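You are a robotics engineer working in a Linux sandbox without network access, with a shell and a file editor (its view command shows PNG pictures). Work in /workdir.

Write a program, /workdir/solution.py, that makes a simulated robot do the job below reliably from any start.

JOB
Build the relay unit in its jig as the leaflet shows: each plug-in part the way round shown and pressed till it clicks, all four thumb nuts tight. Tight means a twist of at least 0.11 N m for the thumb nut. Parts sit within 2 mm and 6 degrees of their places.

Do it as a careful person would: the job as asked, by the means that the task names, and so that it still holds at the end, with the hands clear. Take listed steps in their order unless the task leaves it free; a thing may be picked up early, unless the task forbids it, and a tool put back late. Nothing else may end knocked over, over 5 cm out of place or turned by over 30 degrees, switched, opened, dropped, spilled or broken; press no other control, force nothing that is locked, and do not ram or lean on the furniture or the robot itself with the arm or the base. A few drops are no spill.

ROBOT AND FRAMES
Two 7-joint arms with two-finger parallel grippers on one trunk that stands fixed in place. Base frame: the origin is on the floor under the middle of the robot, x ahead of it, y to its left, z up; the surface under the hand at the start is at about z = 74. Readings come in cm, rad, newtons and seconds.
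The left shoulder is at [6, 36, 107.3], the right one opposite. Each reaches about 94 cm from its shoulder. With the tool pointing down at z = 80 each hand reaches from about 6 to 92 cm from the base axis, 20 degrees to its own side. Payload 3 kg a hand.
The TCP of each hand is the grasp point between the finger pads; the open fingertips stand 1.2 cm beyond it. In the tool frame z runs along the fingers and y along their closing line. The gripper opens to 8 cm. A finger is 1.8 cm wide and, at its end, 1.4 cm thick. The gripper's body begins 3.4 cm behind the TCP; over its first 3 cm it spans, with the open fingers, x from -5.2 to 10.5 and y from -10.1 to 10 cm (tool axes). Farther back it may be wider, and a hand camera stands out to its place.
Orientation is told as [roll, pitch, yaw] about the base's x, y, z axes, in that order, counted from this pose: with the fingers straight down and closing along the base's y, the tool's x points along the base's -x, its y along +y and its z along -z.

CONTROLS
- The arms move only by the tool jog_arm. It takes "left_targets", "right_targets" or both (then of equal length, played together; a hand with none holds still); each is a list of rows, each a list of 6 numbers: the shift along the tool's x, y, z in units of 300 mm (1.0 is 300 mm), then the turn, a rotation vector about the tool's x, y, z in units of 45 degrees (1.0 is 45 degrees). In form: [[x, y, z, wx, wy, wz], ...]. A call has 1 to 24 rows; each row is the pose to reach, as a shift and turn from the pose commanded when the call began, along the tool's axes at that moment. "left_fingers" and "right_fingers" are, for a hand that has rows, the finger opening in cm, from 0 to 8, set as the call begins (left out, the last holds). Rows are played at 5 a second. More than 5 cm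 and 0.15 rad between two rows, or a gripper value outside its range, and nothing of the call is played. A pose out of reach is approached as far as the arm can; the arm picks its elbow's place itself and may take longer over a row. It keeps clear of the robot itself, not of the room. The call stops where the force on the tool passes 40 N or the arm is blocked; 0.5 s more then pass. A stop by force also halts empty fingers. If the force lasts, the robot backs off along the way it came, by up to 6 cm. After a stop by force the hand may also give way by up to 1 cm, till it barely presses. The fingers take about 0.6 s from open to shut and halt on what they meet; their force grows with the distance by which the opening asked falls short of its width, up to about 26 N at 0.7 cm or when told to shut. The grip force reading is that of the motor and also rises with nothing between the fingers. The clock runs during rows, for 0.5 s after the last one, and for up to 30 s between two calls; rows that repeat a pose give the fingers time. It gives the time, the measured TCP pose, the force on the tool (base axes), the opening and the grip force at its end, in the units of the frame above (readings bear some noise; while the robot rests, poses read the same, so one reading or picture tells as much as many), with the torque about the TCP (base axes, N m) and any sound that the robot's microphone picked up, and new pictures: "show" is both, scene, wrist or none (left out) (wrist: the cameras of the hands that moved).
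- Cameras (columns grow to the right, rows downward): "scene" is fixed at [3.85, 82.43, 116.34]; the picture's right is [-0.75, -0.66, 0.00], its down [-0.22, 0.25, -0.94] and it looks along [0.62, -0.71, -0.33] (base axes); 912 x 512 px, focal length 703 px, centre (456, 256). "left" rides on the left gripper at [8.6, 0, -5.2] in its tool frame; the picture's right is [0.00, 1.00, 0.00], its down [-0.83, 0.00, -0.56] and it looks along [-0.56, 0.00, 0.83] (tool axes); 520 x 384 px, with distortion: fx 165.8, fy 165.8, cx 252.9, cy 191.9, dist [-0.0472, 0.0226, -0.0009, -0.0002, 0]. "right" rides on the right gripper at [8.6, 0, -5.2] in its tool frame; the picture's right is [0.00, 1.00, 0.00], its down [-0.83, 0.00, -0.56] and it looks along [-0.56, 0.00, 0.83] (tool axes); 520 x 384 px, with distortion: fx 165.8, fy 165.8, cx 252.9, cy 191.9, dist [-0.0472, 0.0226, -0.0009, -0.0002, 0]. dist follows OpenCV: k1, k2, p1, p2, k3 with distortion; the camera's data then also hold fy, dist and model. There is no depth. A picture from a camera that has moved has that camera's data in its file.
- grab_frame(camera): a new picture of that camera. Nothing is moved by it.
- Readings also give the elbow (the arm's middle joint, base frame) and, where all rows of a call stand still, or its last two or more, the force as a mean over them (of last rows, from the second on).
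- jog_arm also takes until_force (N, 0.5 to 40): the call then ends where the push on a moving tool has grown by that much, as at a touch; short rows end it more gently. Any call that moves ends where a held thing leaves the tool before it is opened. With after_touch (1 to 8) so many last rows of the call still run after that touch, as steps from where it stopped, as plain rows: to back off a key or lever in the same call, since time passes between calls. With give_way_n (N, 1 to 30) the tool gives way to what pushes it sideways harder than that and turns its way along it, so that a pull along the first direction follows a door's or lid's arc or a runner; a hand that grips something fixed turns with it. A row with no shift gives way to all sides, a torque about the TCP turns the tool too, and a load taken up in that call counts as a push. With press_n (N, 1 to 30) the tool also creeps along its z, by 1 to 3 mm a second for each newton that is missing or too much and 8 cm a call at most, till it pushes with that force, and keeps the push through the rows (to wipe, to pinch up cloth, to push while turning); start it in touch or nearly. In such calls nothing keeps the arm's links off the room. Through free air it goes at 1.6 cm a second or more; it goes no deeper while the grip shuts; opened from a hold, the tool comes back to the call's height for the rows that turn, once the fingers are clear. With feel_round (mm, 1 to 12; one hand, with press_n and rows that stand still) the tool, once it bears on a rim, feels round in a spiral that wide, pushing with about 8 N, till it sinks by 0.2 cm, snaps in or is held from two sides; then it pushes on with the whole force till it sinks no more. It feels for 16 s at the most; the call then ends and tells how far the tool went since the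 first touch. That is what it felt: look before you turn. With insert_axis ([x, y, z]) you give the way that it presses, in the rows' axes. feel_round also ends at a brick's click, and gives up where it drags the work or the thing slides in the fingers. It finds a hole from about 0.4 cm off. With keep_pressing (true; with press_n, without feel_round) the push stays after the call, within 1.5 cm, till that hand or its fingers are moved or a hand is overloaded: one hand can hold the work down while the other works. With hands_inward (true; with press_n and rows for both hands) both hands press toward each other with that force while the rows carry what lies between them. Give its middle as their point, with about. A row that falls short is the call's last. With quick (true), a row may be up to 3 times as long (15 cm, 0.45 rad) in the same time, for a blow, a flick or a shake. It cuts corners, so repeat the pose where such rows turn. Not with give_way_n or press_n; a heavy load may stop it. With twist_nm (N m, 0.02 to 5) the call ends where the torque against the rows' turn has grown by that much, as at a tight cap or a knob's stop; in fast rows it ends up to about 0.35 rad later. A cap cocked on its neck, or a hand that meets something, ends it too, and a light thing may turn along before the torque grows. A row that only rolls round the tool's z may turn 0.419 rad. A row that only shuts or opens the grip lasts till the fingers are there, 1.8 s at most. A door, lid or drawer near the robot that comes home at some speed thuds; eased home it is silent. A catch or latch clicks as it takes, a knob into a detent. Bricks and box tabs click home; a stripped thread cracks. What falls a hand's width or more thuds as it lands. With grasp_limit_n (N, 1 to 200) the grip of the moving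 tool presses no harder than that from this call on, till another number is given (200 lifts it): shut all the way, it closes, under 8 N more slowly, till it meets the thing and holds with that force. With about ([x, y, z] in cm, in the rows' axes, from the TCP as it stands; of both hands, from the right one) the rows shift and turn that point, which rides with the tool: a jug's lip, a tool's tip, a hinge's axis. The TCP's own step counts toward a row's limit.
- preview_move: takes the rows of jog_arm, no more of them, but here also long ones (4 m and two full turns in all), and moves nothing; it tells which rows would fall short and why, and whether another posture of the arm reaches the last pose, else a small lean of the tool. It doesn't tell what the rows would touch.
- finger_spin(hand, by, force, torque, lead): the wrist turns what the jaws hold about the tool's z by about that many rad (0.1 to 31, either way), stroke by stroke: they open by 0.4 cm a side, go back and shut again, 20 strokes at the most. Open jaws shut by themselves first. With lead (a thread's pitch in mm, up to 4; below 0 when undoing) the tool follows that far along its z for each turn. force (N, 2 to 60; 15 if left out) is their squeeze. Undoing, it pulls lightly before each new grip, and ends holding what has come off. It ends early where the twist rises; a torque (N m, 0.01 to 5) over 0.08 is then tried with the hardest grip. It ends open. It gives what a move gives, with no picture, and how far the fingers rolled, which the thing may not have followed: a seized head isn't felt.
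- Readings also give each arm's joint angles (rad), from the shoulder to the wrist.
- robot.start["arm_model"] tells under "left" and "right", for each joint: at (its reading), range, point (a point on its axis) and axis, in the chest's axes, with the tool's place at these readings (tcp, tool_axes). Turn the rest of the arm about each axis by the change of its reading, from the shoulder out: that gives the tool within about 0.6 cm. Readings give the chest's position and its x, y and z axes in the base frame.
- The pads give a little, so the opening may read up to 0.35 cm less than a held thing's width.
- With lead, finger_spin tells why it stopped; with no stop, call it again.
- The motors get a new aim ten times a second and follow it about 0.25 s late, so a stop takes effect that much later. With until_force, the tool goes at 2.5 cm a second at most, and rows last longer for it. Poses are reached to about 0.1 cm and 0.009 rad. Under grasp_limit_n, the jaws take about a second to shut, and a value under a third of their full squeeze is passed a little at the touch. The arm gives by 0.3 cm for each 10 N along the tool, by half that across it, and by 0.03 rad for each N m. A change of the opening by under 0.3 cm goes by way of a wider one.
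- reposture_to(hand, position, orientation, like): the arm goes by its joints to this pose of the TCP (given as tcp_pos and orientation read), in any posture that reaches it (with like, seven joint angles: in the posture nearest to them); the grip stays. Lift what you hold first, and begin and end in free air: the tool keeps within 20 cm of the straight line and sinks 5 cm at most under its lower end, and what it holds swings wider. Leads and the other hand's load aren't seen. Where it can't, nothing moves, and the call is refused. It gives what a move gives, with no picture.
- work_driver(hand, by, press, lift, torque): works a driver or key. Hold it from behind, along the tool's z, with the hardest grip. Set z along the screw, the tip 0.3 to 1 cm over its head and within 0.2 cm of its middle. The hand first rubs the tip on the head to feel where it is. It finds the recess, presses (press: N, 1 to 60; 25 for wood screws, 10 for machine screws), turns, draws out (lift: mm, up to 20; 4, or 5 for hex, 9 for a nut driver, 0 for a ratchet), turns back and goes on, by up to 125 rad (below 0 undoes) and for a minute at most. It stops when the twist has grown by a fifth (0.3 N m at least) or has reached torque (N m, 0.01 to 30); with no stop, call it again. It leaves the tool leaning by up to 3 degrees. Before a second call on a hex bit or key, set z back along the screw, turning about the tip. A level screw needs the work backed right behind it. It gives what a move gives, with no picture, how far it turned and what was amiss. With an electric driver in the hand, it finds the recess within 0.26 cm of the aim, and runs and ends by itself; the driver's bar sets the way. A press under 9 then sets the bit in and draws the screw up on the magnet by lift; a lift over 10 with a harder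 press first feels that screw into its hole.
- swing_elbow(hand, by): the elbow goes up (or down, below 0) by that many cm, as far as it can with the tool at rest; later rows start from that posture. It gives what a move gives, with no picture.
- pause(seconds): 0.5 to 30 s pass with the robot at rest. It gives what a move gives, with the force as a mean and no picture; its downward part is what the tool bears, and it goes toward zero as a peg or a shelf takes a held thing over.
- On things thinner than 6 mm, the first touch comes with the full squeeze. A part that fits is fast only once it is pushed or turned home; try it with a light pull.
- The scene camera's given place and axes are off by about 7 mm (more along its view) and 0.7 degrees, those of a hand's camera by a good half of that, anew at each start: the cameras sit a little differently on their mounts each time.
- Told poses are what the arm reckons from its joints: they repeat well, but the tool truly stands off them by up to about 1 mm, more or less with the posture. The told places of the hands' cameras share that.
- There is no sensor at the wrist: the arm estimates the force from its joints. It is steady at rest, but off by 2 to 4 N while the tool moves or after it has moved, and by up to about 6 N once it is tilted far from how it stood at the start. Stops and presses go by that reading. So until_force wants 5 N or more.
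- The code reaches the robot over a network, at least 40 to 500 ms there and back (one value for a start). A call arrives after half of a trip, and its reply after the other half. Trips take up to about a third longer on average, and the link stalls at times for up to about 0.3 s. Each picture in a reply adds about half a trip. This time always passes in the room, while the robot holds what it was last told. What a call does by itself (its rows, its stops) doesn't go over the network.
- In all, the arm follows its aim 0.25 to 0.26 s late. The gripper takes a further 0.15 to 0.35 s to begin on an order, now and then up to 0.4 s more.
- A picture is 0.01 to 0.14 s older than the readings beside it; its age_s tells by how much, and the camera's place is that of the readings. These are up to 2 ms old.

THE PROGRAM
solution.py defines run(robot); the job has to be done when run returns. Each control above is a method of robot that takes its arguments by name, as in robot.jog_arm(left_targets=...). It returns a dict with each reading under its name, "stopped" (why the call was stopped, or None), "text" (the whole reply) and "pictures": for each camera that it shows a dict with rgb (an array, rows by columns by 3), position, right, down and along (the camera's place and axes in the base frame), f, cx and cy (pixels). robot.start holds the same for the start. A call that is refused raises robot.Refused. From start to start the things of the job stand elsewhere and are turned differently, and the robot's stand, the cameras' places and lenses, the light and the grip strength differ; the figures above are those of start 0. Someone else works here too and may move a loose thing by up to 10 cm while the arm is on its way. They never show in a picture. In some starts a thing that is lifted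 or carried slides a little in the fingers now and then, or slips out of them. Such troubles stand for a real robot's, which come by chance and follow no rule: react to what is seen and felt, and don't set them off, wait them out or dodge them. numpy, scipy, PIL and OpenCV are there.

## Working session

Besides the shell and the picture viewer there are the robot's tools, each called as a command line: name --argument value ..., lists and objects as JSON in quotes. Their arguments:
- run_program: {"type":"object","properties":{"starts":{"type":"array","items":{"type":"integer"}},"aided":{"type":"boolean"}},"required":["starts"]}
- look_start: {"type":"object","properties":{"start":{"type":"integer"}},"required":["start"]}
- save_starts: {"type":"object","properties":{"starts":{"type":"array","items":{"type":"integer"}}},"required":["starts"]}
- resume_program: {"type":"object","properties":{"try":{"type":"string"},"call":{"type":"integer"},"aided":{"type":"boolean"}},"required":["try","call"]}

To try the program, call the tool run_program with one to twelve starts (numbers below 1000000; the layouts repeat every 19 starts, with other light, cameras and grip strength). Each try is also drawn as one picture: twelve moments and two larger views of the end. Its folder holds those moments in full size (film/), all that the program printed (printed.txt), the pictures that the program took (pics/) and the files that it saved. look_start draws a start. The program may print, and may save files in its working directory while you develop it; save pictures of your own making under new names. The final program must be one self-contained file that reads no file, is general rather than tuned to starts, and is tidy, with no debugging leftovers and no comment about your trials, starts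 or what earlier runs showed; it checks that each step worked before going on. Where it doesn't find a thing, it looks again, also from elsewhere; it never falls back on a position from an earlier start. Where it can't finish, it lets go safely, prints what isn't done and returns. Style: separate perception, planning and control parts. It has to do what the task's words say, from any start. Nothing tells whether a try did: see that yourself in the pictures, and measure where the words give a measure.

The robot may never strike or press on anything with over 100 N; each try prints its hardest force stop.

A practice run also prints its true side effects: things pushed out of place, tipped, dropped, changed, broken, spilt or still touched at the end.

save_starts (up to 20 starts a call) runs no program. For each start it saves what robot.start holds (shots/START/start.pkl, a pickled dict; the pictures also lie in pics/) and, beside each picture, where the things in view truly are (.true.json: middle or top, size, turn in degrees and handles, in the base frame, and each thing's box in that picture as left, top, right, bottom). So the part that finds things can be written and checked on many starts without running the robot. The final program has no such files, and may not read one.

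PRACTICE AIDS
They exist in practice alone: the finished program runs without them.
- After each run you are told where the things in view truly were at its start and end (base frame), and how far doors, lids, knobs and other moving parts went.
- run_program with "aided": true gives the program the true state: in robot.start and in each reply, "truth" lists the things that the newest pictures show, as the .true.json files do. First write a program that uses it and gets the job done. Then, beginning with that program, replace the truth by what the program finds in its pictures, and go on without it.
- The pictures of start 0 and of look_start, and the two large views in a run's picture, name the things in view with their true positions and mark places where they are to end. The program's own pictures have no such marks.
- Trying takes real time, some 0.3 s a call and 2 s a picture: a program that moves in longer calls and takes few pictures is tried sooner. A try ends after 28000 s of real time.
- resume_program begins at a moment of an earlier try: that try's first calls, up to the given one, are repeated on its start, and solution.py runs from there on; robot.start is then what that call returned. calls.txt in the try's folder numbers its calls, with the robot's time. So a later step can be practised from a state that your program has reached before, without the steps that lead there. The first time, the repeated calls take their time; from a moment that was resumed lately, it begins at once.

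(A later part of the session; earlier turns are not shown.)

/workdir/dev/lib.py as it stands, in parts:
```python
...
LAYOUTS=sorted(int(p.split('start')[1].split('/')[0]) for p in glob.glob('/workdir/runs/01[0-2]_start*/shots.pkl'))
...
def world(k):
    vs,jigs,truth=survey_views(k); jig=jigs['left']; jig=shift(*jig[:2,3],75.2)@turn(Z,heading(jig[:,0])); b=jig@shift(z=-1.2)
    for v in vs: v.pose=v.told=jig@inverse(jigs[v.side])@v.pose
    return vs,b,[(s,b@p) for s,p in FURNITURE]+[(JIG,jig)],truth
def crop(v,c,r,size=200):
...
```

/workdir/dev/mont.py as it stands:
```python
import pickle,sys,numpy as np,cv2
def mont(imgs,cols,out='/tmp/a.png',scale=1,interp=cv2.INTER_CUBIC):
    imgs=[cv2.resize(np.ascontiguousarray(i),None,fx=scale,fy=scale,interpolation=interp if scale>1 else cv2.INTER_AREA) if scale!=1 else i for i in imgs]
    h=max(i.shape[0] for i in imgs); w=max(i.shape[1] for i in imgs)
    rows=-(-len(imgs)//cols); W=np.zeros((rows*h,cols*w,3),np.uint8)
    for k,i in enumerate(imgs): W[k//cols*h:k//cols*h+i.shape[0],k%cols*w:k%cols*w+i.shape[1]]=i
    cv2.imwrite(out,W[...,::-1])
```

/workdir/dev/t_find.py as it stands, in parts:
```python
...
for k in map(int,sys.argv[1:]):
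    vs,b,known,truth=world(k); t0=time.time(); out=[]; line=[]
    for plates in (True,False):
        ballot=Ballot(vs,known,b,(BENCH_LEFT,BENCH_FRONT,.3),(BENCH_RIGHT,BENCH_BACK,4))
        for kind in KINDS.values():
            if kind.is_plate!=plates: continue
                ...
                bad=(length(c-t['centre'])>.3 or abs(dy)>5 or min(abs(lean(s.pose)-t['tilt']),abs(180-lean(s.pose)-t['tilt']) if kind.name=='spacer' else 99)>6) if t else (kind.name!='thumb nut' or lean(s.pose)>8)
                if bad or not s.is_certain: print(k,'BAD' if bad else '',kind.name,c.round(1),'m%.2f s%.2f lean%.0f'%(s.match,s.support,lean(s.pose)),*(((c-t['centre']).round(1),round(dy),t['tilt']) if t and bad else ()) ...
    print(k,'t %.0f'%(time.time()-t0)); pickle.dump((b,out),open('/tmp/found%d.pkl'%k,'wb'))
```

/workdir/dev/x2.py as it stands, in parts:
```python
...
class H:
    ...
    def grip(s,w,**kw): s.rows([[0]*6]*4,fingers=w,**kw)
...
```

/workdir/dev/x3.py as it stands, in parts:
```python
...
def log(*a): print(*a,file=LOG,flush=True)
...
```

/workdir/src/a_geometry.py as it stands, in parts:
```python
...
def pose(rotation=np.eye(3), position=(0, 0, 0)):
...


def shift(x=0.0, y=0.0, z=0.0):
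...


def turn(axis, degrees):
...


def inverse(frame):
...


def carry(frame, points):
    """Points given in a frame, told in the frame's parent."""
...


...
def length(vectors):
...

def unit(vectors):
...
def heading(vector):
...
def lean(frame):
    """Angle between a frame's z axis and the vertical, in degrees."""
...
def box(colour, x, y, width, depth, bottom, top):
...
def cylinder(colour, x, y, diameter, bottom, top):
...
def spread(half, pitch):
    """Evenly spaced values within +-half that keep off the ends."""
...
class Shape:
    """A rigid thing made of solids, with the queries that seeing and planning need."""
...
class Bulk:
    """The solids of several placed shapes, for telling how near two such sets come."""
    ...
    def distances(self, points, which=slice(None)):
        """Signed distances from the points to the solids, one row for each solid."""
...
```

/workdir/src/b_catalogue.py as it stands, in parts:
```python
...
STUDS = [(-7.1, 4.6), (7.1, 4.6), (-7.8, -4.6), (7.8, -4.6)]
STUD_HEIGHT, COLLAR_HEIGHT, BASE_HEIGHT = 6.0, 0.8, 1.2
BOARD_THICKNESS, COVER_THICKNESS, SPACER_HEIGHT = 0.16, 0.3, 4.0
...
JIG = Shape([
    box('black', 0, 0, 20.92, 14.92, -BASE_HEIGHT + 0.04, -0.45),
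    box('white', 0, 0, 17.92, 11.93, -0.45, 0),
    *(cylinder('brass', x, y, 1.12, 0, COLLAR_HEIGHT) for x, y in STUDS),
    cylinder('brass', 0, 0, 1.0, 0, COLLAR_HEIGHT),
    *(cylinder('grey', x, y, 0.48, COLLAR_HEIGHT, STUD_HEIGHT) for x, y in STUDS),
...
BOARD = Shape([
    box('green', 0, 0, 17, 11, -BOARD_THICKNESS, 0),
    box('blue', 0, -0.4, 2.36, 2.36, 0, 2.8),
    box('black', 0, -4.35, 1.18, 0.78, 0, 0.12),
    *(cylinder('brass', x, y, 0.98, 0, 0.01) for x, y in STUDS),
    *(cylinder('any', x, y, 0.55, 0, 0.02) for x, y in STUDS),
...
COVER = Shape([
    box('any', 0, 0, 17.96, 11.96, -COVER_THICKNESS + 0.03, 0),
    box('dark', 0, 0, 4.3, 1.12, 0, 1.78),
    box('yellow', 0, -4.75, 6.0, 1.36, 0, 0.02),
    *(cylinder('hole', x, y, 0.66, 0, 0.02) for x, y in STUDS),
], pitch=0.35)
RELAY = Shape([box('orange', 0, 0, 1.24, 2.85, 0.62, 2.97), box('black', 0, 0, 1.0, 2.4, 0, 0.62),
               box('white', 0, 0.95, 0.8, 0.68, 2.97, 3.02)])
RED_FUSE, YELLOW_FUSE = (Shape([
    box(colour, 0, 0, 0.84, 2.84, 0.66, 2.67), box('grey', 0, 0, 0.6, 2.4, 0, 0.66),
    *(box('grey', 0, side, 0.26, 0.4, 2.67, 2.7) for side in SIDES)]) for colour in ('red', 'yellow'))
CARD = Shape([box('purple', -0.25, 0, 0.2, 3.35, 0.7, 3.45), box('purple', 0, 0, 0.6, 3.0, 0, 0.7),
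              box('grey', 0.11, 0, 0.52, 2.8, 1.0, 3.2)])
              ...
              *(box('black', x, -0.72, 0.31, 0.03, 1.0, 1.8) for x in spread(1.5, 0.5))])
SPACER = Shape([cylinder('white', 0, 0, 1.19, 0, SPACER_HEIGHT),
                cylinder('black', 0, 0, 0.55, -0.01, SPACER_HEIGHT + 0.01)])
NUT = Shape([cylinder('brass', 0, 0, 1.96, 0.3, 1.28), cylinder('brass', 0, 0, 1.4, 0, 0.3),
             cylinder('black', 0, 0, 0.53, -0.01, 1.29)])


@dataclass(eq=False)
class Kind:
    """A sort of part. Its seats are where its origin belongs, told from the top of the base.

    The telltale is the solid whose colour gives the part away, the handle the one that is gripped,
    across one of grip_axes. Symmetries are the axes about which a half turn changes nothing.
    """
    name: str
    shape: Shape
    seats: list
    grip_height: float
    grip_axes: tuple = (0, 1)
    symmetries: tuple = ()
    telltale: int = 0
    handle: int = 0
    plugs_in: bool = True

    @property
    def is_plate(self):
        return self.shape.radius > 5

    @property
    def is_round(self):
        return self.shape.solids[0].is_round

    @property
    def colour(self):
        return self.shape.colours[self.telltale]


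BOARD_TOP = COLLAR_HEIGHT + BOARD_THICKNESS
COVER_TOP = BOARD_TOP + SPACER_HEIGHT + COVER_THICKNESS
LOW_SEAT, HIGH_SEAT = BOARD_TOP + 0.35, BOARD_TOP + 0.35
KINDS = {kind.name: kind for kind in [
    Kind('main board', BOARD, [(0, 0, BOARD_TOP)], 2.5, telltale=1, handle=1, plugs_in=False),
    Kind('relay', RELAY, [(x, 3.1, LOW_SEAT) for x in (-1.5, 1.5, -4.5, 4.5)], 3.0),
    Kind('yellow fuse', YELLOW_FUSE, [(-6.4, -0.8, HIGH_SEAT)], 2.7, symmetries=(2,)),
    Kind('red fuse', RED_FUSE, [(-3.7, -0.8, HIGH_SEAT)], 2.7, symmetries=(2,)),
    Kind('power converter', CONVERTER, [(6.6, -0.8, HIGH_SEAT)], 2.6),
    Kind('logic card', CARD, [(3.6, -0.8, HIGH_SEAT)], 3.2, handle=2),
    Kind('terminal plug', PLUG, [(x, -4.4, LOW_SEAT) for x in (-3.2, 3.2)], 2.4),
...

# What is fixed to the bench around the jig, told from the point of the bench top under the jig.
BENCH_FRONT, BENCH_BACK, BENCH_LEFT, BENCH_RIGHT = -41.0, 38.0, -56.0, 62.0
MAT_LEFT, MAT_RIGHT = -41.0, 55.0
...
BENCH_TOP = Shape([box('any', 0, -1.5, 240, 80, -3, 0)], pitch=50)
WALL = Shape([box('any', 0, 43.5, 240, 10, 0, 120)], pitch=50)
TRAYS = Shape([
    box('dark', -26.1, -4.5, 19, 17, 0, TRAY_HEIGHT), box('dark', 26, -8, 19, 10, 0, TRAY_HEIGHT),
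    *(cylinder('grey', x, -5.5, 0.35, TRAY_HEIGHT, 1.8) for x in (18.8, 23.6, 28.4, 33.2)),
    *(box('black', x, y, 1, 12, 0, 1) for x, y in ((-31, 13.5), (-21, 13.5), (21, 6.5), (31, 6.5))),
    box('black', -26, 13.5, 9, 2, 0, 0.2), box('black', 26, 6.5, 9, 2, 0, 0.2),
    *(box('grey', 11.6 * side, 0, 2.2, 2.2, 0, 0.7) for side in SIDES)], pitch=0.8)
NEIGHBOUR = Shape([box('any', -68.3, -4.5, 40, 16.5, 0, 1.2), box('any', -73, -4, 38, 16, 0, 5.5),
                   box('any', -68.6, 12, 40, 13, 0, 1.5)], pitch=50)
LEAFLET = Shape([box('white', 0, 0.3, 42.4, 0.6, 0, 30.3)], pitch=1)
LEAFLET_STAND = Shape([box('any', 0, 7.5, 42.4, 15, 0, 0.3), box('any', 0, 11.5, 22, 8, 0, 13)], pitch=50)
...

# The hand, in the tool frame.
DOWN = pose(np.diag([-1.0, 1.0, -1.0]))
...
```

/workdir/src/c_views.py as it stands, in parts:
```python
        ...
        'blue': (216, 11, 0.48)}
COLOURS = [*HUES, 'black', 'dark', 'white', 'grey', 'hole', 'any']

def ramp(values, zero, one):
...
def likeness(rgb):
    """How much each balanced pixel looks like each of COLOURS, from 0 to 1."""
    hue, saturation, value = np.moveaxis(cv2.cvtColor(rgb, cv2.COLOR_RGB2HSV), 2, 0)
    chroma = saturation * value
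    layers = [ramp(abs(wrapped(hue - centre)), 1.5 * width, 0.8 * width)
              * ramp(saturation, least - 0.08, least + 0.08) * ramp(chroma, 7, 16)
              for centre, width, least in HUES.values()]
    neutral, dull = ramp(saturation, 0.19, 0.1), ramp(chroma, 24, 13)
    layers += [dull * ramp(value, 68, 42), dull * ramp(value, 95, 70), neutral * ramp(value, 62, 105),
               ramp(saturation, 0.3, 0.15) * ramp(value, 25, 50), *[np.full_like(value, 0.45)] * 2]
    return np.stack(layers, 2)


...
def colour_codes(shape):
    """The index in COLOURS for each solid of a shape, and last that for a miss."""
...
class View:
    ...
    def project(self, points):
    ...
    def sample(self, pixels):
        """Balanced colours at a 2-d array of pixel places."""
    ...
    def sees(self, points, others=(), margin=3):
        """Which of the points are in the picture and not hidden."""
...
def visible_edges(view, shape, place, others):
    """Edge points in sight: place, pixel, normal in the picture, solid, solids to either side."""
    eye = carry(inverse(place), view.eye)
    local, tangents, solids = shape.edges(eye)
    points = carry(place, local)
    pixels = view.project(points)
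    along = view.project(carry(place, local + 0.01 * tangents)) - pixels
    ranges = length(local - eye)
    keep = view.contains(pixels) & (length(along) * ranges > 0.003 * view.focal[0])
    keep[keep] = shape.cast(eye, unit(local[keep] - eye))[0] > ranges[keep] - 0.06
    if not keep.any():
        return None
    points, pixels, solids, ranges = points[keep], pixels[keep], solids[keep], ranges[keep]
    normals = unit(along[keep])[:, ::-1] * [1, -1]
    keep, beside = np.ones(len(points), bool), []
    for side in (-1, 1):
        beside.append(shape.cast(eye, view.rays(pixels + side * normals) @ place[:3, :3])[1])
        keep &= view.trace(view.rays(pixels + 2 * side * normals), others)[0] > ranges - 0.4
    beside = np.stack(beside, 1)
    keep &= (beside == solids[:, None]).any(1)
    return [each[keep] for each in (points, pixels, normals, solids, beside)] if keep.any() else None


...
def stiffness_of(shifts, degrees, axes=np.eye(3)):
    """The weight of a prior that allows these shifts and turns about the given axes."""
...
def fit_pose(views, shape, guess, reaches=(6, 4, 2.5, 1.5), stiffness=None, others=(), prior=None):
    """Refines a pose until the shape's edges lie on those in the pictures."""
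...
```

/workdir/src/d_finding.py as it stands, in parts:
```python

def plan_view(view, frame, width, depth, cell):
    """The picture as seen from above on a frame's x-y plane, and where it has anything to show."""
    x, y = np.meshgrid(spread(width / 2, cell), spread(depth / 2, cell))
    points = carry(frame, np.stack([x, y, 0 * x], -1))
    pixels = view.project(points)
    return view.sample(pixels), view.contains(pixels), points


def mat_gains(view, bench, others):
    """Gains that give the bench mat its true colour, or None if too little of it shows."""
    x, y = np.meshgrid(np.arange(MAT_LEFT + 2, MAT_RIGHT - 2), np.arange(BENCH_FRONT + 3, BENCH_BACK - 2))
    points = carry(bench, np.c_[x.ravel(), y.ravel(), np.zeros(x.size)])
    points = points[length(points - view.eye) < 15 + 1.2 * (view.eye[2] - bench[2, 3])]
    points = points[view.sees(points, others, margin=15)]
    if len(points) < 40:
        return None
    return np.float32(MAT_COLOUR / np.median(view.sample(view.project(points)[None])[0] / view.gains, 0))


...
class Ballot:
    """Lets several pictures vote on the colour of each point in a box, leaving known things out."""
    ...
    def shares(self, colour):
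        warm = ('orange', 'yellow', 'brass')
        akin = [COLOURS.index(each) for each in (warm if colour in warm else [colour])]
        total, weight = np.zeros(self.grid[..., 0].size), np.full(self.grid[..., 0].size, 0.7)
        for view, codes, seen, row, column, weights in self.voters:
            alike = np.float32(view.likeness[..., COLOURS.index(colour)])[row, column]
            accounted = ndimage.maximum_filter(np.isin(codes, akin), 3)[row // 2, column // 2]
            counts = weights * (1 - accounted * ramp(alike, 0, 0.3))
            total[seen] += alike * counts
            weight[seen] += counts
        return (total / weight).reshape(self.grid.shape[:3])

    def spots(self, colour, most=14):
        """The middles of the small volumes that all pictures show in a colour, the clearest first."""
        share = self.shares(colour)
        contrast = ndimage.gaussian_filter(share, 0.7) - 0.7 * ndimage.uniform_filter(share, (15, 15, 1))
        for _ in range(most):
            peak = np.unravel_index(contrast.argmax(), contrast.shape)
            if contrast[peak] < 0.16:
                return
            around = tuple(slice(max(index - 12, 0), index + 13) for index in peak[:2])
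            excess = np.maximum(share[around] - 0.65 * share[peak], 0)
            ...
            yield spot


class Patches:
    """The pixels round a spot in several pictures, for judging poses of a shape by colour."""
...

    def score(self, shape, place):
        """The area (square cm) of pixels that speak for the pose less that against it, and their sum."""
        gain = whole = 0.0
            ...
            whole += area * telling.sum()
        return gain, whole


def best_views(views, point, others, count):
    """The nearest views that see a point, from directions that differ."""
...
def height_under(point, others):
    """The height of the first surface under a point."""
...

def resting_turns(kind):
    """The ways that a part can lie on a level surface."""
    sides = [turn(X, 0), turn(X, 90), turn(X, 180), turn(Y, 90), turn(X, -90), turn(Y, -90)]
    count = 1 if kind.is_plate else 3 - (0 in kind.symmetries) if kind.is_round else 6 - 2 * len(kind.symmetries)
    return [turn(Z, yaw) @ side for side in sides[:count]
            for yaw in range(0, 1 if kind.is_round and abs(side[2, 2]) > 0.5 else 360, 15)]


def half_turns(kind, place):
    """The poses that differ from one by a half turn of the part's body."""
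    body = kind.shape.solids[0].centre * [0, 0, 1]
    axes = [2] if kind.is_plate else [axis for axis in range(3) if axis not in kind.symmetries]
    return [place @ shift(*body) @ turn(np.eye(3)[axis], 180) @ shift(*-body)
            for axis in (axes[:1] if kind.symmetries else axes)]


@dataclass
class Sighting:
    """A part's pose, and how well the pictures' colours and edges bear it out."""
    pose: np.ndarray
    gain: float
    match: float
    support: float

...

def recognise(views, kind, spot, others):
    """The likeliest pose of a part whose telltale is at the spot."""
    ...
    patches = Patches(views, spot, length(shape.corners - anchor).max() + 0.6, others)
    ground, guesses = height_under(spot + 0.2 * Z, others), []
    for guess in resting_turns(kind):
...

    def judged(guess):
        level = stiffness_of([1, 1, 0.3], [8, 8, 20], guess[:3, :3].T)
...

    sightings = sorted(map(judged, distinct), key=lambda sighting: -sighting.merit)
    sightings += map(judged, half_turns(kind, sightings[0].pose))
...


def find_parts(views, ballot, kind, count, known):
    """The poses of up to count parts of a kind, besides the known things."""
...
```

View /tmp/a.png

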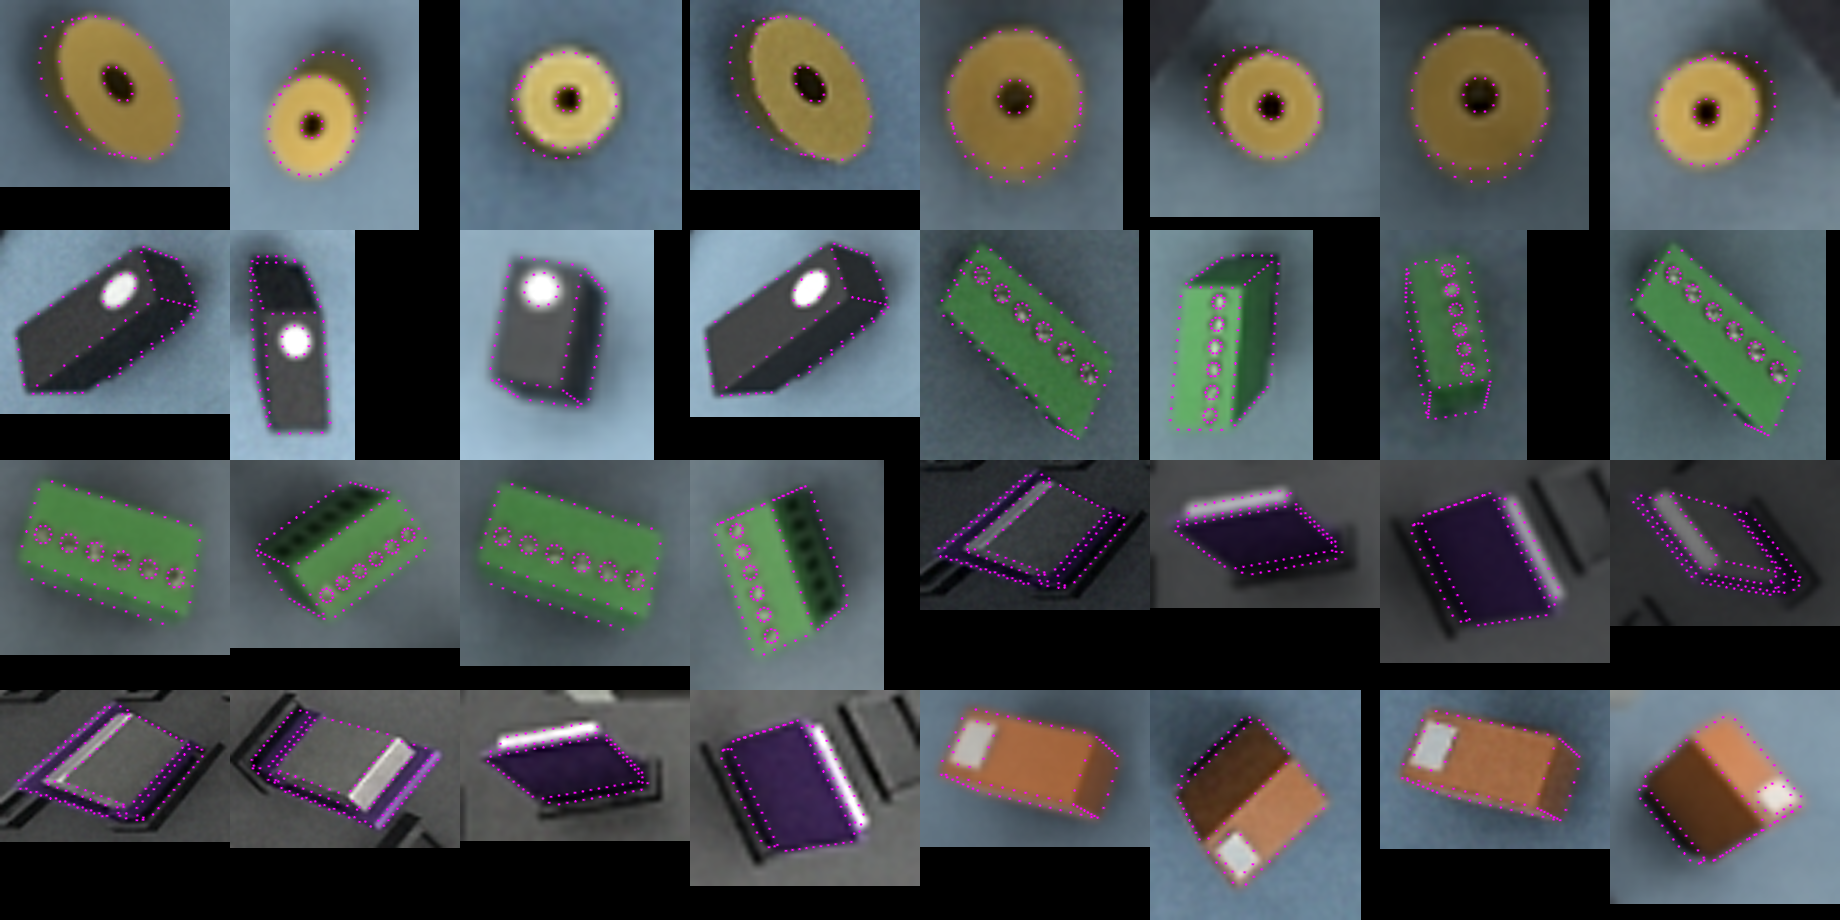

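```bash
cd /workdir && python3 - <<'EOF'
p='/workdir/src/b_catalogue.py'; s=open(p).read()
old=s[s.index("CARD = Shape"):s.index("SPACER = Shape")]
s=s.replace(old,'''CARD = Shape([box('purple', -0.26, 0, 0.18, 3.34, 0.66, 3.38), box('purple', 0, 0, 0.6, 3.0, 0, 0.66),
              box('grey', 0.1, 0, 0.54, 2.76, 0.98, 3.06)])
CONVERTER = Shape([box('black', 0, 0, 1.53, 2.63, 0.62, 2.57), box('black', 0, 0, 1.2, 2.3, 0, 0.62),
                   cylinder('white', 0, 0.7, 0.71, 2.57, 2.61)])
PLUG = Shape([box('green', 0, 0, 3.13, 1.44, 0.6, 2.38), box('black', 0, 0, 2.82, 1.0, 0, 0.6),
              *(cylinder('mark', x, 0.22, 0.28, 2.38, 2.42) for x in spread(1.5, 0.5))])
''')
s=s.replace("NUT = Shape([cylinder('brass', 0, 0, 1.96, 0.3, 1.28), cylinder('brass', 0, 0, 1.4, 0, 0.3),\n             cylinder('black', 0, 0, 0.53, -0.01, 1.29)])","NUT = Shape([cylinder('brass', 0, 0, 1.96, 0.38, 1.28), cylinder('brass', 0, 0, 1.2, 0, 0.38),\n             cylinder('dark', 0, 0, 0.49, -0.01, 1.29)])")
s=s.replace("cylinder('black', 0, 0, 0.55, -0.01, SPACER","cylinder('dark', 0, 0, 0.53, -0.01, SPACER")
s=s.replace("NEIGHBOUR = Shape([box('any', -68.3, -4.5, 40, 16.5, 0, 1.2), box('any', -73, -4, 38, 16, 0, 5.5),\n                   box('any', -68.6","NEIGHBOUR = Shape([box('motley', -68.3, -4.5, 40, 16.5, 0, 1.2), box('motley', -73, -4, 38, 16, 0, 5.5),\n                   box('motley', -68.6")
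s=s.replace("LEAFLET = Shape([box('white', 0, 0.3, 42.4, 0.6, 0, 30.3)]","LEAFLET = Shape([box('motley', 0, 0.25, 42.4, 0.7, -0.4, 30.3)]")
open(p,'w').write(s)
p='/workdir/src/c_views.py'; s=open(p).read()
s=s.replace("'grey', 'hole', 'any']","'grey', 'hole', 'mark', 'motley', 'any']").replace("0.45)] * 2]","0.45)] * 4]")
s=s.replace("""    keep &= (beside == solids[:, None]).any(1)
""","""    keep &= (beside == solids[:, None]).any(1) & (colour_codes(shape)[solids] != COLOURS.index('mark'))
""")
open(p,'w').write(s)
p='/workdir/src/d_finding.py'; s=open(p).read()
s=s.replace("for each in (warm if colour in warm else [colour])]","for each in ('motley', *(warm if colour in warm else [colour]))]")
old=s[s.index("def resting_turns"):s.index("def half_turns")]
s=s.replace(old,'''def resting_turns(kind):
    """The ways that a part can lie on a level surface: a list for each side, upright first."""
    sides = [turn(X, 0), turn(X, 90), turn(X, 180), turn(Y, 90), turn(X, -90), turn(Y, -90)]
    count = 1 if kind.is_plate else 3 - (0 in kind.symmetries) if kind.is_round else 6 - 2 * len(kind.symmetries)
    return [[turn(Z, yaw) @ side for yaw in range(0, 1 if kind.is_round and abs(side[2, 2]) > 0.5 else 360, 15)]
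            for side in sides[:count]]


def mark_contrast(views, kind, place, others):
    """How much lighter the marks on a part's top are than their places after a half turn."""
    marks = np.array([solid.centre for solid in kind.shape.solids[2:] if solid.colour in ('white', 'mark')])
    total, weight = 0.0, 1e-9
    for view in views if len(marks) and not kind.is_plate else ():
        points = carry(place, np.stack([marks, marks * [-1, -1, 1]]))
        seen = view.sees(points[0] + 0.1 * Z, others) & view.sees(points[1] + 0.1 * Z, others)
        lightness = np.log(view.sample(view.project(points)).min(2) + 10)
        towards = view.eye - points[0, 0]
        trust = ramp(unit(towards) @ place[:3, 2], 0.25, 0.7) / length(towards) ** 2
        total, weight = total + trust * (lightness[0] - lightness[1])[seen].sum(), weight + trust * seen.sum()
    return total / weight


''')
old=s[s.index("    ground, guesses = height_under"):s.index("    def judged")]
s=s.replace(old,'''    ground = height_under(spot + 0.2 * Z, others)

    def rested(rotation):
        guess = shift(*spot) @ rotation @ shift(*-anchor)
        gap = carry(guess, shape.corners)[:, 2].min() - ground
        guess = shift(z=-min(gap, 0) if kind.is_plate else -gap) @ guess
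        gain, whole = patches.score(shape, guess)
        return Sighting(guess, gain, gain / max(whole, 1), 0.0)

''')
old=s[s.index("    sightings = sorted(map(judged"):s.index("def find_parts")]
s=s.replace(old,'''    guesses = [max(map(rested, side), key=lambda each: each.gain) for side in resting_turns(kind)]
    best = max((judged(each.pose) if each.match > -0.12 else each for each in guesses), key=merit)
    best = max([best, *map(judged, half_turns(kind, best.pose))], key=merit)
    if mark_contrast(views, kind, best.pose, others) < 0:
        best.pose = best.pose @ turn(Z, 180)
    return best


''')
s=s.replace('''    @property
    def merit(self):
        return max(self.gain, 0) * (0.3 + self.support)

''','')
s=s.replace('''def recognise''','''def merit(sighting):
    return max(sighting.gain, 0) * (0.1 + sighting.support) * (1.12 if lean(sighting.pose) < 30 else 1)


def recognise''')
open(p,'w').write(s)
EOF
python3 dev/t_find.py 0 1 2 3 4 5 6 8 > /tmp/o1 & python3 dev/t_find.py 9 11 12 13 14 15 17 > /tmp/o2; wait; cat /tmp/o1 /tmp/o2 | grep -v ' t '
cat > /tmp/t.py <<'EOF'
import sys; sys.path.insert(0,'/workdir/dev')
from lib import *
ims=[]
for k,p in ((8,(53.9,3.7,75.3)),(15,(50.2,19.5,75.8))):
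    vs,b,known,truth=world(k); p=np.array(p); known+=[(KINDS[n].shape,P) for n,P in pickle.load(open('/tmp/found%d.pkl'%k,'rb'))[1][:2]]
    B=Ballot(vs,known,b,(BENCH_LEFT,BENCH_FRONT,.3),(BENCH_RIGHT,BENCH_BACK,4))
    print([tuple(s.round().astype(int).tolist()) for s in B.spots('black')])
    s=recognise(vs,KINDS['power converter'],p+.3*Z,known); print(s.match,s.support,s.pose[:3,3])
    ims+=[crop(v,p,3) for v in best_views(vs,p,known,4)]
mont(ims,8)
EOF
python3 /tmp/t.py
```

```text
1 BAD logic card [55.8 12.7 76.9] m0.16 s0.71 lean179 [0.  0.1 0.7] 0 0
2  power converter [41.9 -6.1 75.3] m0.16 s0.98 lean1
2 BAD spacer [ 75.8 -28.   74.7] m0.46 s0.62 lean88
2 BAD spacer [ 75.6 -14.1  74.8] m0.52 s0.56 lean89
2 BAD thumb nut [ 39.  -13.   74.9] m0.18 s0.64 lean87
3 BAD relay [91.9 20.6 75.3] m0.27 s0.84 lean7 [ 0.  -0.1 -0.2] 1 0
3  red fuse [56.8 20.3 75.8] m0.31 s0.62 lean1
3  logic card [55.8 22.5 76.2] m0.19 s0.76 lean3
5 BAD thumb nut [ 46.1 -35.9  74.9] m0.27 s0.71 lean90
6  thumb nut [37.9  5.  74.6] m0.17 s0.88 lean1
8 power converter MISSING 1
8 BAD thumb nut [ 63.1 -18.3  74.7] m0.39 s0.77 lean18
8  thumb nut [48.1  1.8 74.6] m0.17 s0.88 lean1
9 BAD logic card [55.8 17.5 76.9] m0.09 s0.68 lean179 [ 0.  -0.1  0.7] 0 0
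11  power converter [72.5  1.5 75.3] m0.19 s0.95 lean1
11 BAD spacer [ 61.8 -18.1  74.8] m0.34 s0.63 lean94 [-1.   0.3  0.1] 0 95
12 BAD logic card [55.8 17.6 76.9] m0.14 s0.73 lean178 [-0.   0.   0.7] -1 0
12  thumb nut [ 41.9 -11.   74.6] m0.19 s0.86 lean1
12  thumb nut [ 49.  -17.2  74.6] m0.14 s0.85 lean1
15 power converter MISSING 1
15  logic card [55.8 17.7 76.2] m0.23 s0.67 lean1
15 BAD thumb nut [ 47.9 -11.5  74.6] m0.43 s0.90 lean11
17  relay [84.6 26.2 75.5] m0.13 s0.76 lean2
17 BAD logic card [55.7 22.4 76.3] m0.20 s0.56 lean4 [-0.1 -0.2  0.1] -10 0
[(55, 4, 75), (66, 29, 75), (65, 19, 76), (57, 20, 76), (66, 26, 76), (57, 21, 76), (65, 23, 76), (62, 19, 76), (62, 29, 76), (60, 19, 76), (65, 22, 76), (57, 26, 76), (64, 30, 76), (60, -24, 75)]
0.1691718289376742 0.9751388131337718 [53.892  3.684 73.965]
[(75, 22, 75), (20, 16, 77), (20, -27, 77), (20, 18, 77), (77, 13, 74), (51, 18, 76), (20, -6, 77), (20, -3, 77), (20, 1, 77), (20, 5, 77), (20, -16, 77), (20, -1, 77), (20, -29, 77), (20, -21, 77)]
0.193285767384517 0.6475984010993386 [50.308 19.57  74.417]
```

View /tmp/a.png

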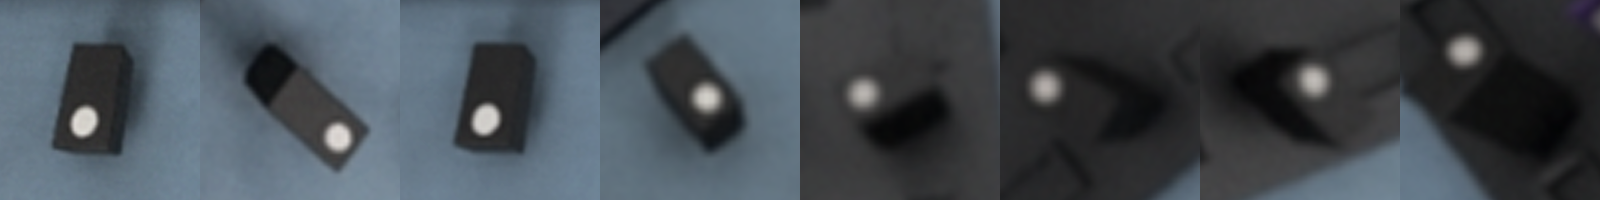

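```bash
cd /workdir && cat > /tmp/t.py <<'EOF'
import sys; sys.path.insert(0,'/workdir/dev')
from lib import *
ims=[]
for k in LAYOUTS:
    vs,b,known,truth=world(k); v=vs[13]
    im,ok,_=plan_view(v,b@shift(22,17),28,14,.08); im=np.clip(im*ok[...,None],0,255).astype(np.uint8)[::-1].copy()
    cv2.drawMarker(im,(int((28.2-8)/.08),int((24-17.5)/.08)),(255,0,255)); cv2.putText(im,str(k),(5,165),0,.6,(255,0,0),2); ims.append(im)
mont(ims,5)
EOF
python3 /tmp/t.py
```

```text
(no output)
```

View /tmp/a.png

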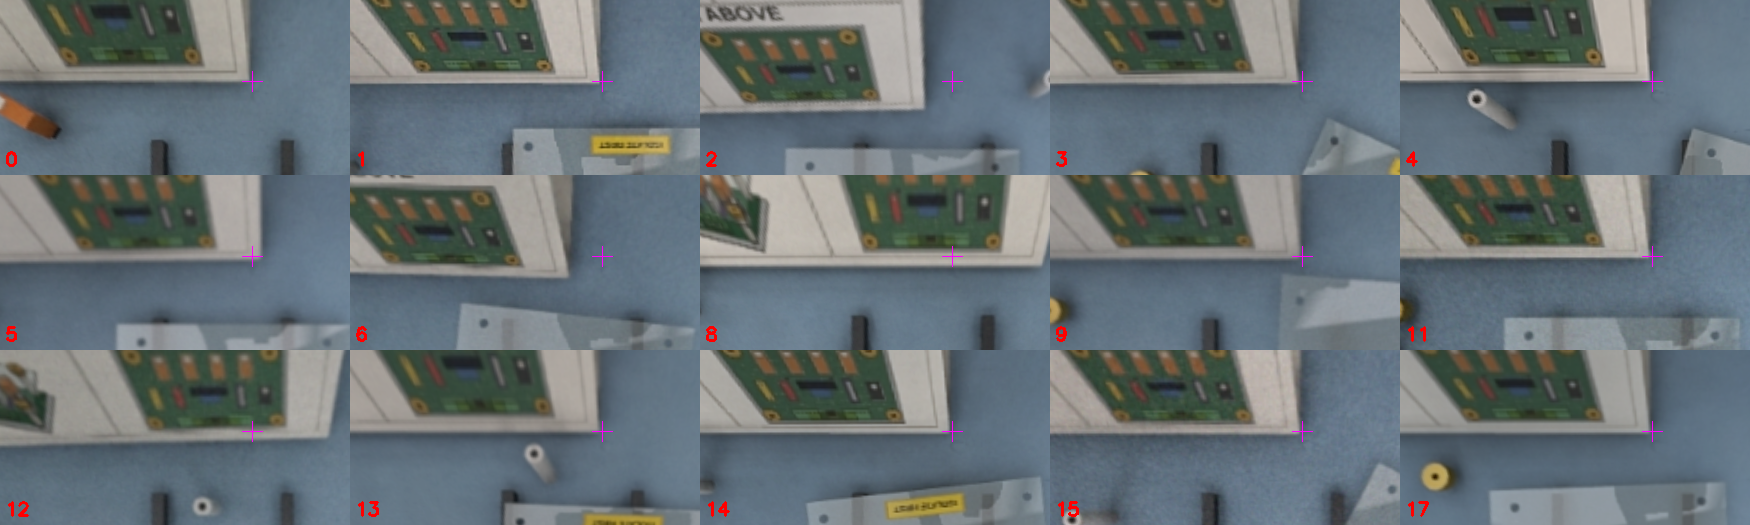

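```bash
cd /workdir && cat > /tmp/t.py <<'EOF'
import sys; sys.path.insert(0,'/workdir/dev')
from lib import *
ims=[]
for k in LAYOUTS:
    vs,b,known,truth=world(k); v=vs[6]
    im,ok,_=plan_view(v,b@shift(-50,17),36,34,.15); im=np.clip(im*ok[...,None]*.8,0,255).astype(np.uint8)[::-1].copy()
    for x,y in ((-49.6,19.2),(-48.3,3.75)): cv2.drawMarker(im,(int((x+68)/.15),int((34-y)/.15)),(255,0,255))
    cv2.putText(im,str(k),(205,20),0,.6,(255,0,0),2); ims.append(im)
mont(ims,8)
EOF
python3 /tmp/t.py
```

```text
(no output)
```

View /tmp/a.png

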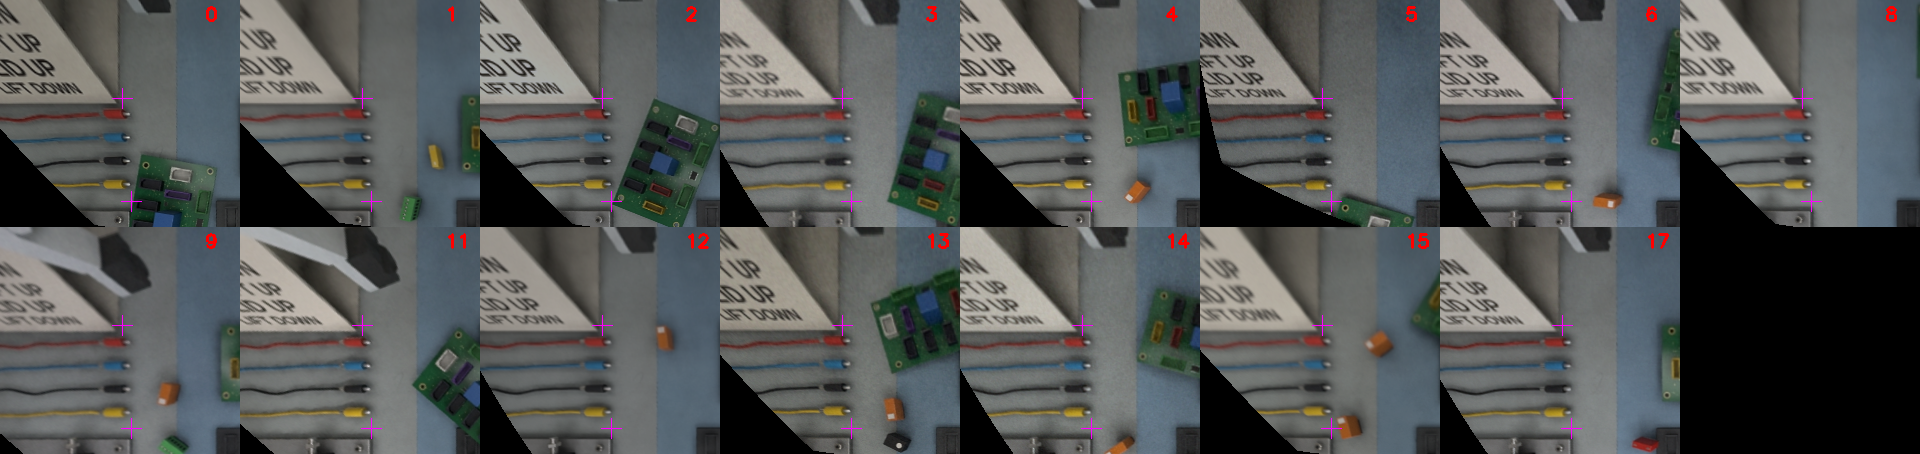

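```bash
cd /workdir && python3 - <<'EOF'
p='/workdir/src/b_catalogue.py'; s=open(p).read()
old=s[s.index("@dataclass(eq=False)\nclass Kind"):s.index("# What is fixed to the bench")]
s=s.replace(old,'''@dataclass(eq=False)
class Kind:
    """A sort of part.

    Seats are where its origin belongs, told from the top of the base; entry is how far above a
    seat it meets its socket or stud. Telltales are the solids whose colours give it away, and the
    handle is what the fingers may grip. A half turn about any of the symmetries changes nothing.
    """
    name: str
    shape: Shape
    seats: list
    entry: float
    clicks: bool = True
    symmetries: tuple = ()
    telltales: tuple = (0,)
    handle: Solid = None

    def __post_init__(self):
        self.handle = self.handle or self.shape.solids[0]
        self.is_plate, self.is_round = self.shape.radius > 5, self.handle.is_round


BOARD_TOP = COLLAR_HEIGHT + BOARD_THICKNESS
SOCKET_FLOOR = BOARD_TOP + 0.35
COVER_TOP = BOARD_TOP + SPACER_HEIGHT + COVER_THICKNESS
MAIN_BOARD = Kind('main board', BOARD, [(0, 0, BOARD_TOP)], STUD_HEIGHT - COLLAR_HEIGHT, clicks=False,
                  telltales=(1,), handle=BOARD.solids[1])
GUARD_COVER = Kind('guard cover', COVER, [(0, 0, COVER_TOP)], STUD_HEIGHT - COVER_TOP + COVER_THICKNESS,
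                   clicks=False, telltales=(2, 1), handle=COVER.solids[1])
THUMB_NUT = Kind('thumb nut', NUT, [(*stud, COVER_TOP) for stud in STUDS], STUD_HEIGHT - COVER_TOP,
                 clicks=False, symmetries=(2,))
BUILD_ORDER = [
    MAIN_BOARD,
    Kind('relay', RELAY, [(x, 3.1, SOCKET_FLOOR) for x in (-4.5, -1.5, 1.5, 4.5)], 0.31),
    Kind('yellow fuse', YELLOW_FUSE, [(-6.4, -0.8, SOCKET_FLOOR)], 0.7, symmetries=(2,)),
    Kind('red fuse', RED_FUSE, [(-3.7, -0.8, SOCKET_FLOOR)], 0.7, symmetries=(2,)),
    Kind('power converter', CONVERTER, [(6.6, -0.8, SOCKET_FLOOR)], 0.65, telltales=(0, 2)),
    Kind('logic card', CARD, [(3.6, -0.8, SOCKET_FLOOR)], 0.68, handle=box('any', 0, 0, 0.72, 3.2, 0.98, 3.06)),
    Kind('terminal plug', PLUG, [(x, -4.4, SOCKET_FLOOR) for x in (-3.2, 3.2)], 0.31),
    Kind('spacer', SPACER, [(*stud, BOARD_TOP) for stud in STUDS], STUD_HEIGHT - BOARD_TOP, clicks=False,
         symmetries=(0, 1, 2)),
    GUARD_COVER,
    THUMB_NUT,
]

''')
s=s.replace("""                   cylinder('white', 0, 0.7, 0.71, 2.57, 2.61)])""","""                   cylinder('white', 0, 0.7, 0.71, 2.58, 2.61), box('dark', 0, 0, 1.53, 2.63, 2.57, 2.58)])""")
old=s[s.index("LEAFLET = Shape"):s.index("# The hand, in the tool")]
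s=s.replace(old,'''LEAFLET, LEAFLET_TILT = Shape([box('white', 0, 0, 42.0, 0.02, 0, 30.0)], pitch=1), turn(X, -28)
LEAFLET_BULK = [(Shape([box('motley', 0, 0.25, 42.6, 0.7, -0.4, 30.3)], pitch=50), LEAFLET_TILT),
                (Shape([box('motley', 0, 7.5, 42.4, 15, 0, 0.3), box('motley', 0, 11.5, 22, 8, 0, 13)], pitch=50),
                 shift())]
FURNITURE = [(BENCH_TOP, shift()), (WALL, shift()), (TRAYS, shift()), (NEIGHBOUR, shift()),
             *((shape, shift(-70.8, 18.4) @ place) for shape, place in LEAFLET_BULK)]

''')
s=s.replace("-41.0, 38.0, -56.0, 62.0","-39.0, 38.0, -56.0, 62.0").replace("box('motley', -68.3, -4.5, 40, 16.5, 0, 1.2), box('motley', -73, -4, 38, 16, 0, 5.5)","box('motley', -68.3, -5.2, 40, 15.2, 0, 1.2), box('motley', -73, -4, 38, 16, 0, 5.5)")
open(p,'w').write(s)

p='/workdir/src/d_finding.py'; s=open(p).read()
s=s.replace("""        warm = ('orange', 'yellow', 'brass')
        akin = [COLOURS.index(each) for each in ('motley', *(warm if colour in warm else [colour]))]
""","""        groups = [('orange', 'yellow', 'brass'), ('black', 'dark'), (colour,)]
        akin = [COLOURS.index(each) for each in ('motley', *next(group for group in groups if colour in group))]
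""")
s=s.replace("def spots(self, colour, most=14):","def spots(self, colour):").replace("""        for _ in range(most):
            peak = np.unravel_index(contrast.argmax(), contrast.shape)
            if contrast[peak] < 0.16:
                return
""","""        while contrast.max() > 0.12:
            peak = np.unravel_index(contrast.argmax(), contrast.shape)
""")
s=s[:s.index("@dataclass\nclass Sighting")]+'''@dataclass
class Sighting:
    """A part's pose, and how well the pictures' colours and edges bear it out."""
    pose: np.ndarray
    gain: float
    area: float
    support: float = 0.0

    @property
    def quality(self):
        return self.support + min(self.gain / max(self.area, 1) - 0.15, 0) * 2

    @property
    def merit(self):
        return max(self.gain, 0) * (0.1 + self.support) * (1.2 if lean(self.pose) < 30 else 1)


def climb(patches, shape, guess):
    """Slides and turns a guess on the level while that makes its colours fit better."""
    best = patches.judge(shape, guess)
    for size in (1, 1, 0.5, 0.5):
        middle = shift(*carry(best.pose, shape.middle))
        moves = [middle @ move @ inverse(middle) for step in (-size, size)
                 for move in (shift(x=0.45 * step), shift(y=0.45 * step), turn(Z, 8 * step))]
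        best = max([best, *(patches.judge(shape, move @ best.pose) for move in moves)], key=lambda each: each.gain)
    return best


def settle(views, kind, guess, others):
    """Refines the pose of a part that rests on something."""
    resting = stiffness_of([1, 1, 0.3], [8, 8, 20], guess[:3, :3].T)
    return fit_pose(views, kind.shape, guess, (8, 6, 4, 2.5, 1.5) if kind.is_plate else (4, 3, 2, 1.5),
                    resting, others)


def recognise(views, kind, spot, anchor, others, hints=()):
    """The likeliest pose of a part that has its anchor point at about the spot."""
    shape, views = kind.shape, best_views(views, spot, others, 4)
    patches = Patches(views, spot, length(shape.corners - anchor).max() + 0.8, others)
    ground = height_under(spot + 0.2 * Z, others)

    def rested(rotation):
        guess = shift(*spot) @ rotation @ shift(*-anchor)
        gap = carry(guess, shape.corners)[:, 2].min() - ground
        return patches.judge(shape, shift(z=-min(gap, 0) if kind.is_plate else -gap) @ guess)

    def refined(guess):
        fit = settle(views, kind, guess, others)
        return patches.judge(shape, fit.pose, fit.support)

    guesses = [climb(patches, shape, max(map(rested, side), key=lambda each: each.gain).pose)
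               for side in resting_turns(kind)]
    best = max([*(refined(each.pose) if each.gain > -0.05 * each.area else each for each in guesses),
                *map(refined, hints)], key=lambda each: each.merit)
    if best.merit > 0:
        best = max([best, *map(refined, half_turns(kind, best.pose))], key=lambda each: each.merit)
    if mark_contrast(views, kind, best.pose, others) < 0:
        best.pose = best.pose @ turn(Z, 180)
    return best


def find_parts(views, ballot, kind, count, known):
    """Sightings of up to count parts of a kind, besides the known things."""
    sightings = []
    for telltale in (kind.shape.solids[index] for index in kind.telltales):
        taken = Bulk(known)
        spots = (spot for spot in ballot.spots(telltale.colour) if taken.distances(spot[None]).min() > 0.05)
        for spot in itertools.islice(spots, count + 6):
            if sum(each.quality > CERTAIN for each in sightings) >= count:
                break
            sighting = recognise(views, kind, spot, telltale.centre, known)
            middle = carry(sighting.pose, kind.shape.middle)
            if sighting.quality > LIKELY and taken.distances(middle[None]).min() > 0.2:
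                same = [each for each in sightings if length(carry(each.pose, kind.shape.middle) - middle) < 1.1]
                sightings = [*(each for each in sightings if each not in same),
                             max([sighting, *same], key=lambda each: each.quality)]
    return sorted(sightings, key=lambda each: -each.quality)[:count]


def find_leaflet(views, bench, others):
    """The middle of the foot of the leaflet, which stands somewhere behind the jig."""
    upright = stiffness_of([5, 5, 0.1], [0.1, 0.1, 10], (bench @ LEAFLET_TILT)[:3, :3].T)
    fits = [fit_pose(views, LEAFLET, bench @ shift(x, y) @ LEAFLET_TILT, (12, 8, 4, 2), upright, others)
            for x in range(-5, 20, 4) for y in (14, 17, 20)]
    return max(fits, key=lambda fit: fit.support).pose @ inverse(LEAFLET_TILT)
'''
s=s.replace("@dataclass\nclass Sighting","@dataclass(eq=False)\nclass Sighting")
s=s.replace('''    def score(self, shape, place):
        """The area (square cm) of pixels that speak for the pose less that against it, and their sum."""''','''    def judge(self, shape, place, support=0.0):
        """A sighting whose gain is the area (square cm) that speaks for the pose less that against it."""''').replace("        return gain, whole\n","        return Sighting(place, gain, whole, support)\n")
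s=s.replace("\n\ndef plan_view","\n\nLIKELY, CERTAIN = 0.5, 0.72\n\n\ndef plan_view",1).replace("BENCH_FRONT + 3","BENCH_FRONT")
open(p,'w').write(s)
p='/workdir/dev/lib.py'; s=open(p).read()
s=s.replace("    return vs,b,[(s,b@p) for s,p in FURNITURE]+[(JIG,jig)],truth","    L=find_leaflet([vs[i] for i in (0,6,13)],b,[]); world.leaflet=L\n    return vs,b,[(s,b@p) for s,p in FURNITURE]+[(JIG,jig)]+[(s,L@p) for s,p in LEAFLET_BULK],truth")+"KINDS={k.name:k for k in BUILD_ORDER}\n"
open(p,'w').write(s)
p='/workdir/dev/t_find.py'; s=open(p).read()
s=s.replace("not s.is_certain","s.quality<CERTAIN").replace("s.match,","s.gain/s.area,").replace("for kind in KINDS.values():","for kind in sorted(KINDS.values(),key=lambda q:len(q.telltales)):")
s=s.replace("t0=time.time(); out","t0=time.time(); L=inverse(b)@world.leaflet; L1=inverse(b)@find_leaflet(vs[:1],b,[]); print(k,'leaflet',L[:2,3].round(1),round(heading(L[:,0])),(L1-L)[:2,3].round(1)); out")
open(p,'w').write(s)
EOF
python3 dev/t_find.py 0 1 2 3 4 5 6 8 > /tmp/o1 & python3 dev/t_find.py 9 11 12 13 14 15 17 > /tmp/o2; wait; cat /tmp/o1 /tmp/o2 | grep -v ' t '; grep -h ' t ' /tmp/o1 /tmp/o2 | tr '\n' ' '
```

```text
0 leaflet [ 7.  17.5] 0 [-0.1  0.2]
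1 leaflet [ 7.  17.3] 0 [-0.   0.1]
2 leaflet [ 5.  14.9] 1 [-0.   0.1]
2 BAD thumb nut [ 39.  -13.   74.9] m0.18 s0.66 lean87
3 leaflet [ 6.9 17.3] 0 [-0.   0.1]
3  red fuse [56.8 20.3 75.8] m0.31 s0.62 lean1
4 leaflet [ 7.  17.4] 0 [-0.1  0.1]
5 leaflet [ 7.8 17. ] 1 [-0.   0.2]
5 BAD thumb nut [ 46.1 -35.9  74.9] m0.26 s0.70 lean90
6 leaflet [ 4.6 16.3] -1 [-0.   0.2]
8 leaflet [14.2 16.7] 0 [-0.1  0. ]
8 BAD thumb nut [ 63.1 -18.3  74.7] m0.38 s0.78 lean18
9 leaflet [ 7.  17.3] 0 [-0.1  0.1]
11 leaflet [ 7.  17.4] 0 [-0.1  0.1]
12 leaflet [13.1 16.4] 2 [-0.   0.1]
13 leaflet [ 7.  17.4] 0 [-0.1  0. ]
14 leaflet [ 7.  17.4] 0 [-0.   0.1]
15 leaflet [ 7.  17.3] 0 [-0.1  0. ]
15 BAD thumb nut [ 47.9 -11.5  74.6] m0.43 s0.90 lean11
15  power converter [50.3 19.5 75.7] m0.29 s0.59 lean2
17 leaflet [ 7.  17.4] 0 [-0.1  0.1]
0 t 20 1 t 18 2 t 24 3 t 24 4 t 18 5 t 20 6 t 17 8 t 21 9 t 22 11 t 19 12 t 26 13 t 21 14 t 18 15 t 24 17 t 19 
```

```bash
cd /workdir && cat > /tmp/t.py <<'EOF'
import sys; sys.path.insert(0,'/workdir/dev')
from lib import *
ims=[]
for k,p in ((2,(39,-13,74.9)),(5,(46.1,-35.9,74.9)),(8,(63.1,-18.3,74.7)),(15,(47.9,-11.5,74.6))):
    vs,b,known,truth=world(k); p=np.array(p)
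    ims+=[crop(v,p,2.5) for v in best_views(vs,p,known,4)]
mont(ims,8)
EOF
python3 /tmp/t.py
```

```text
(no output)
```

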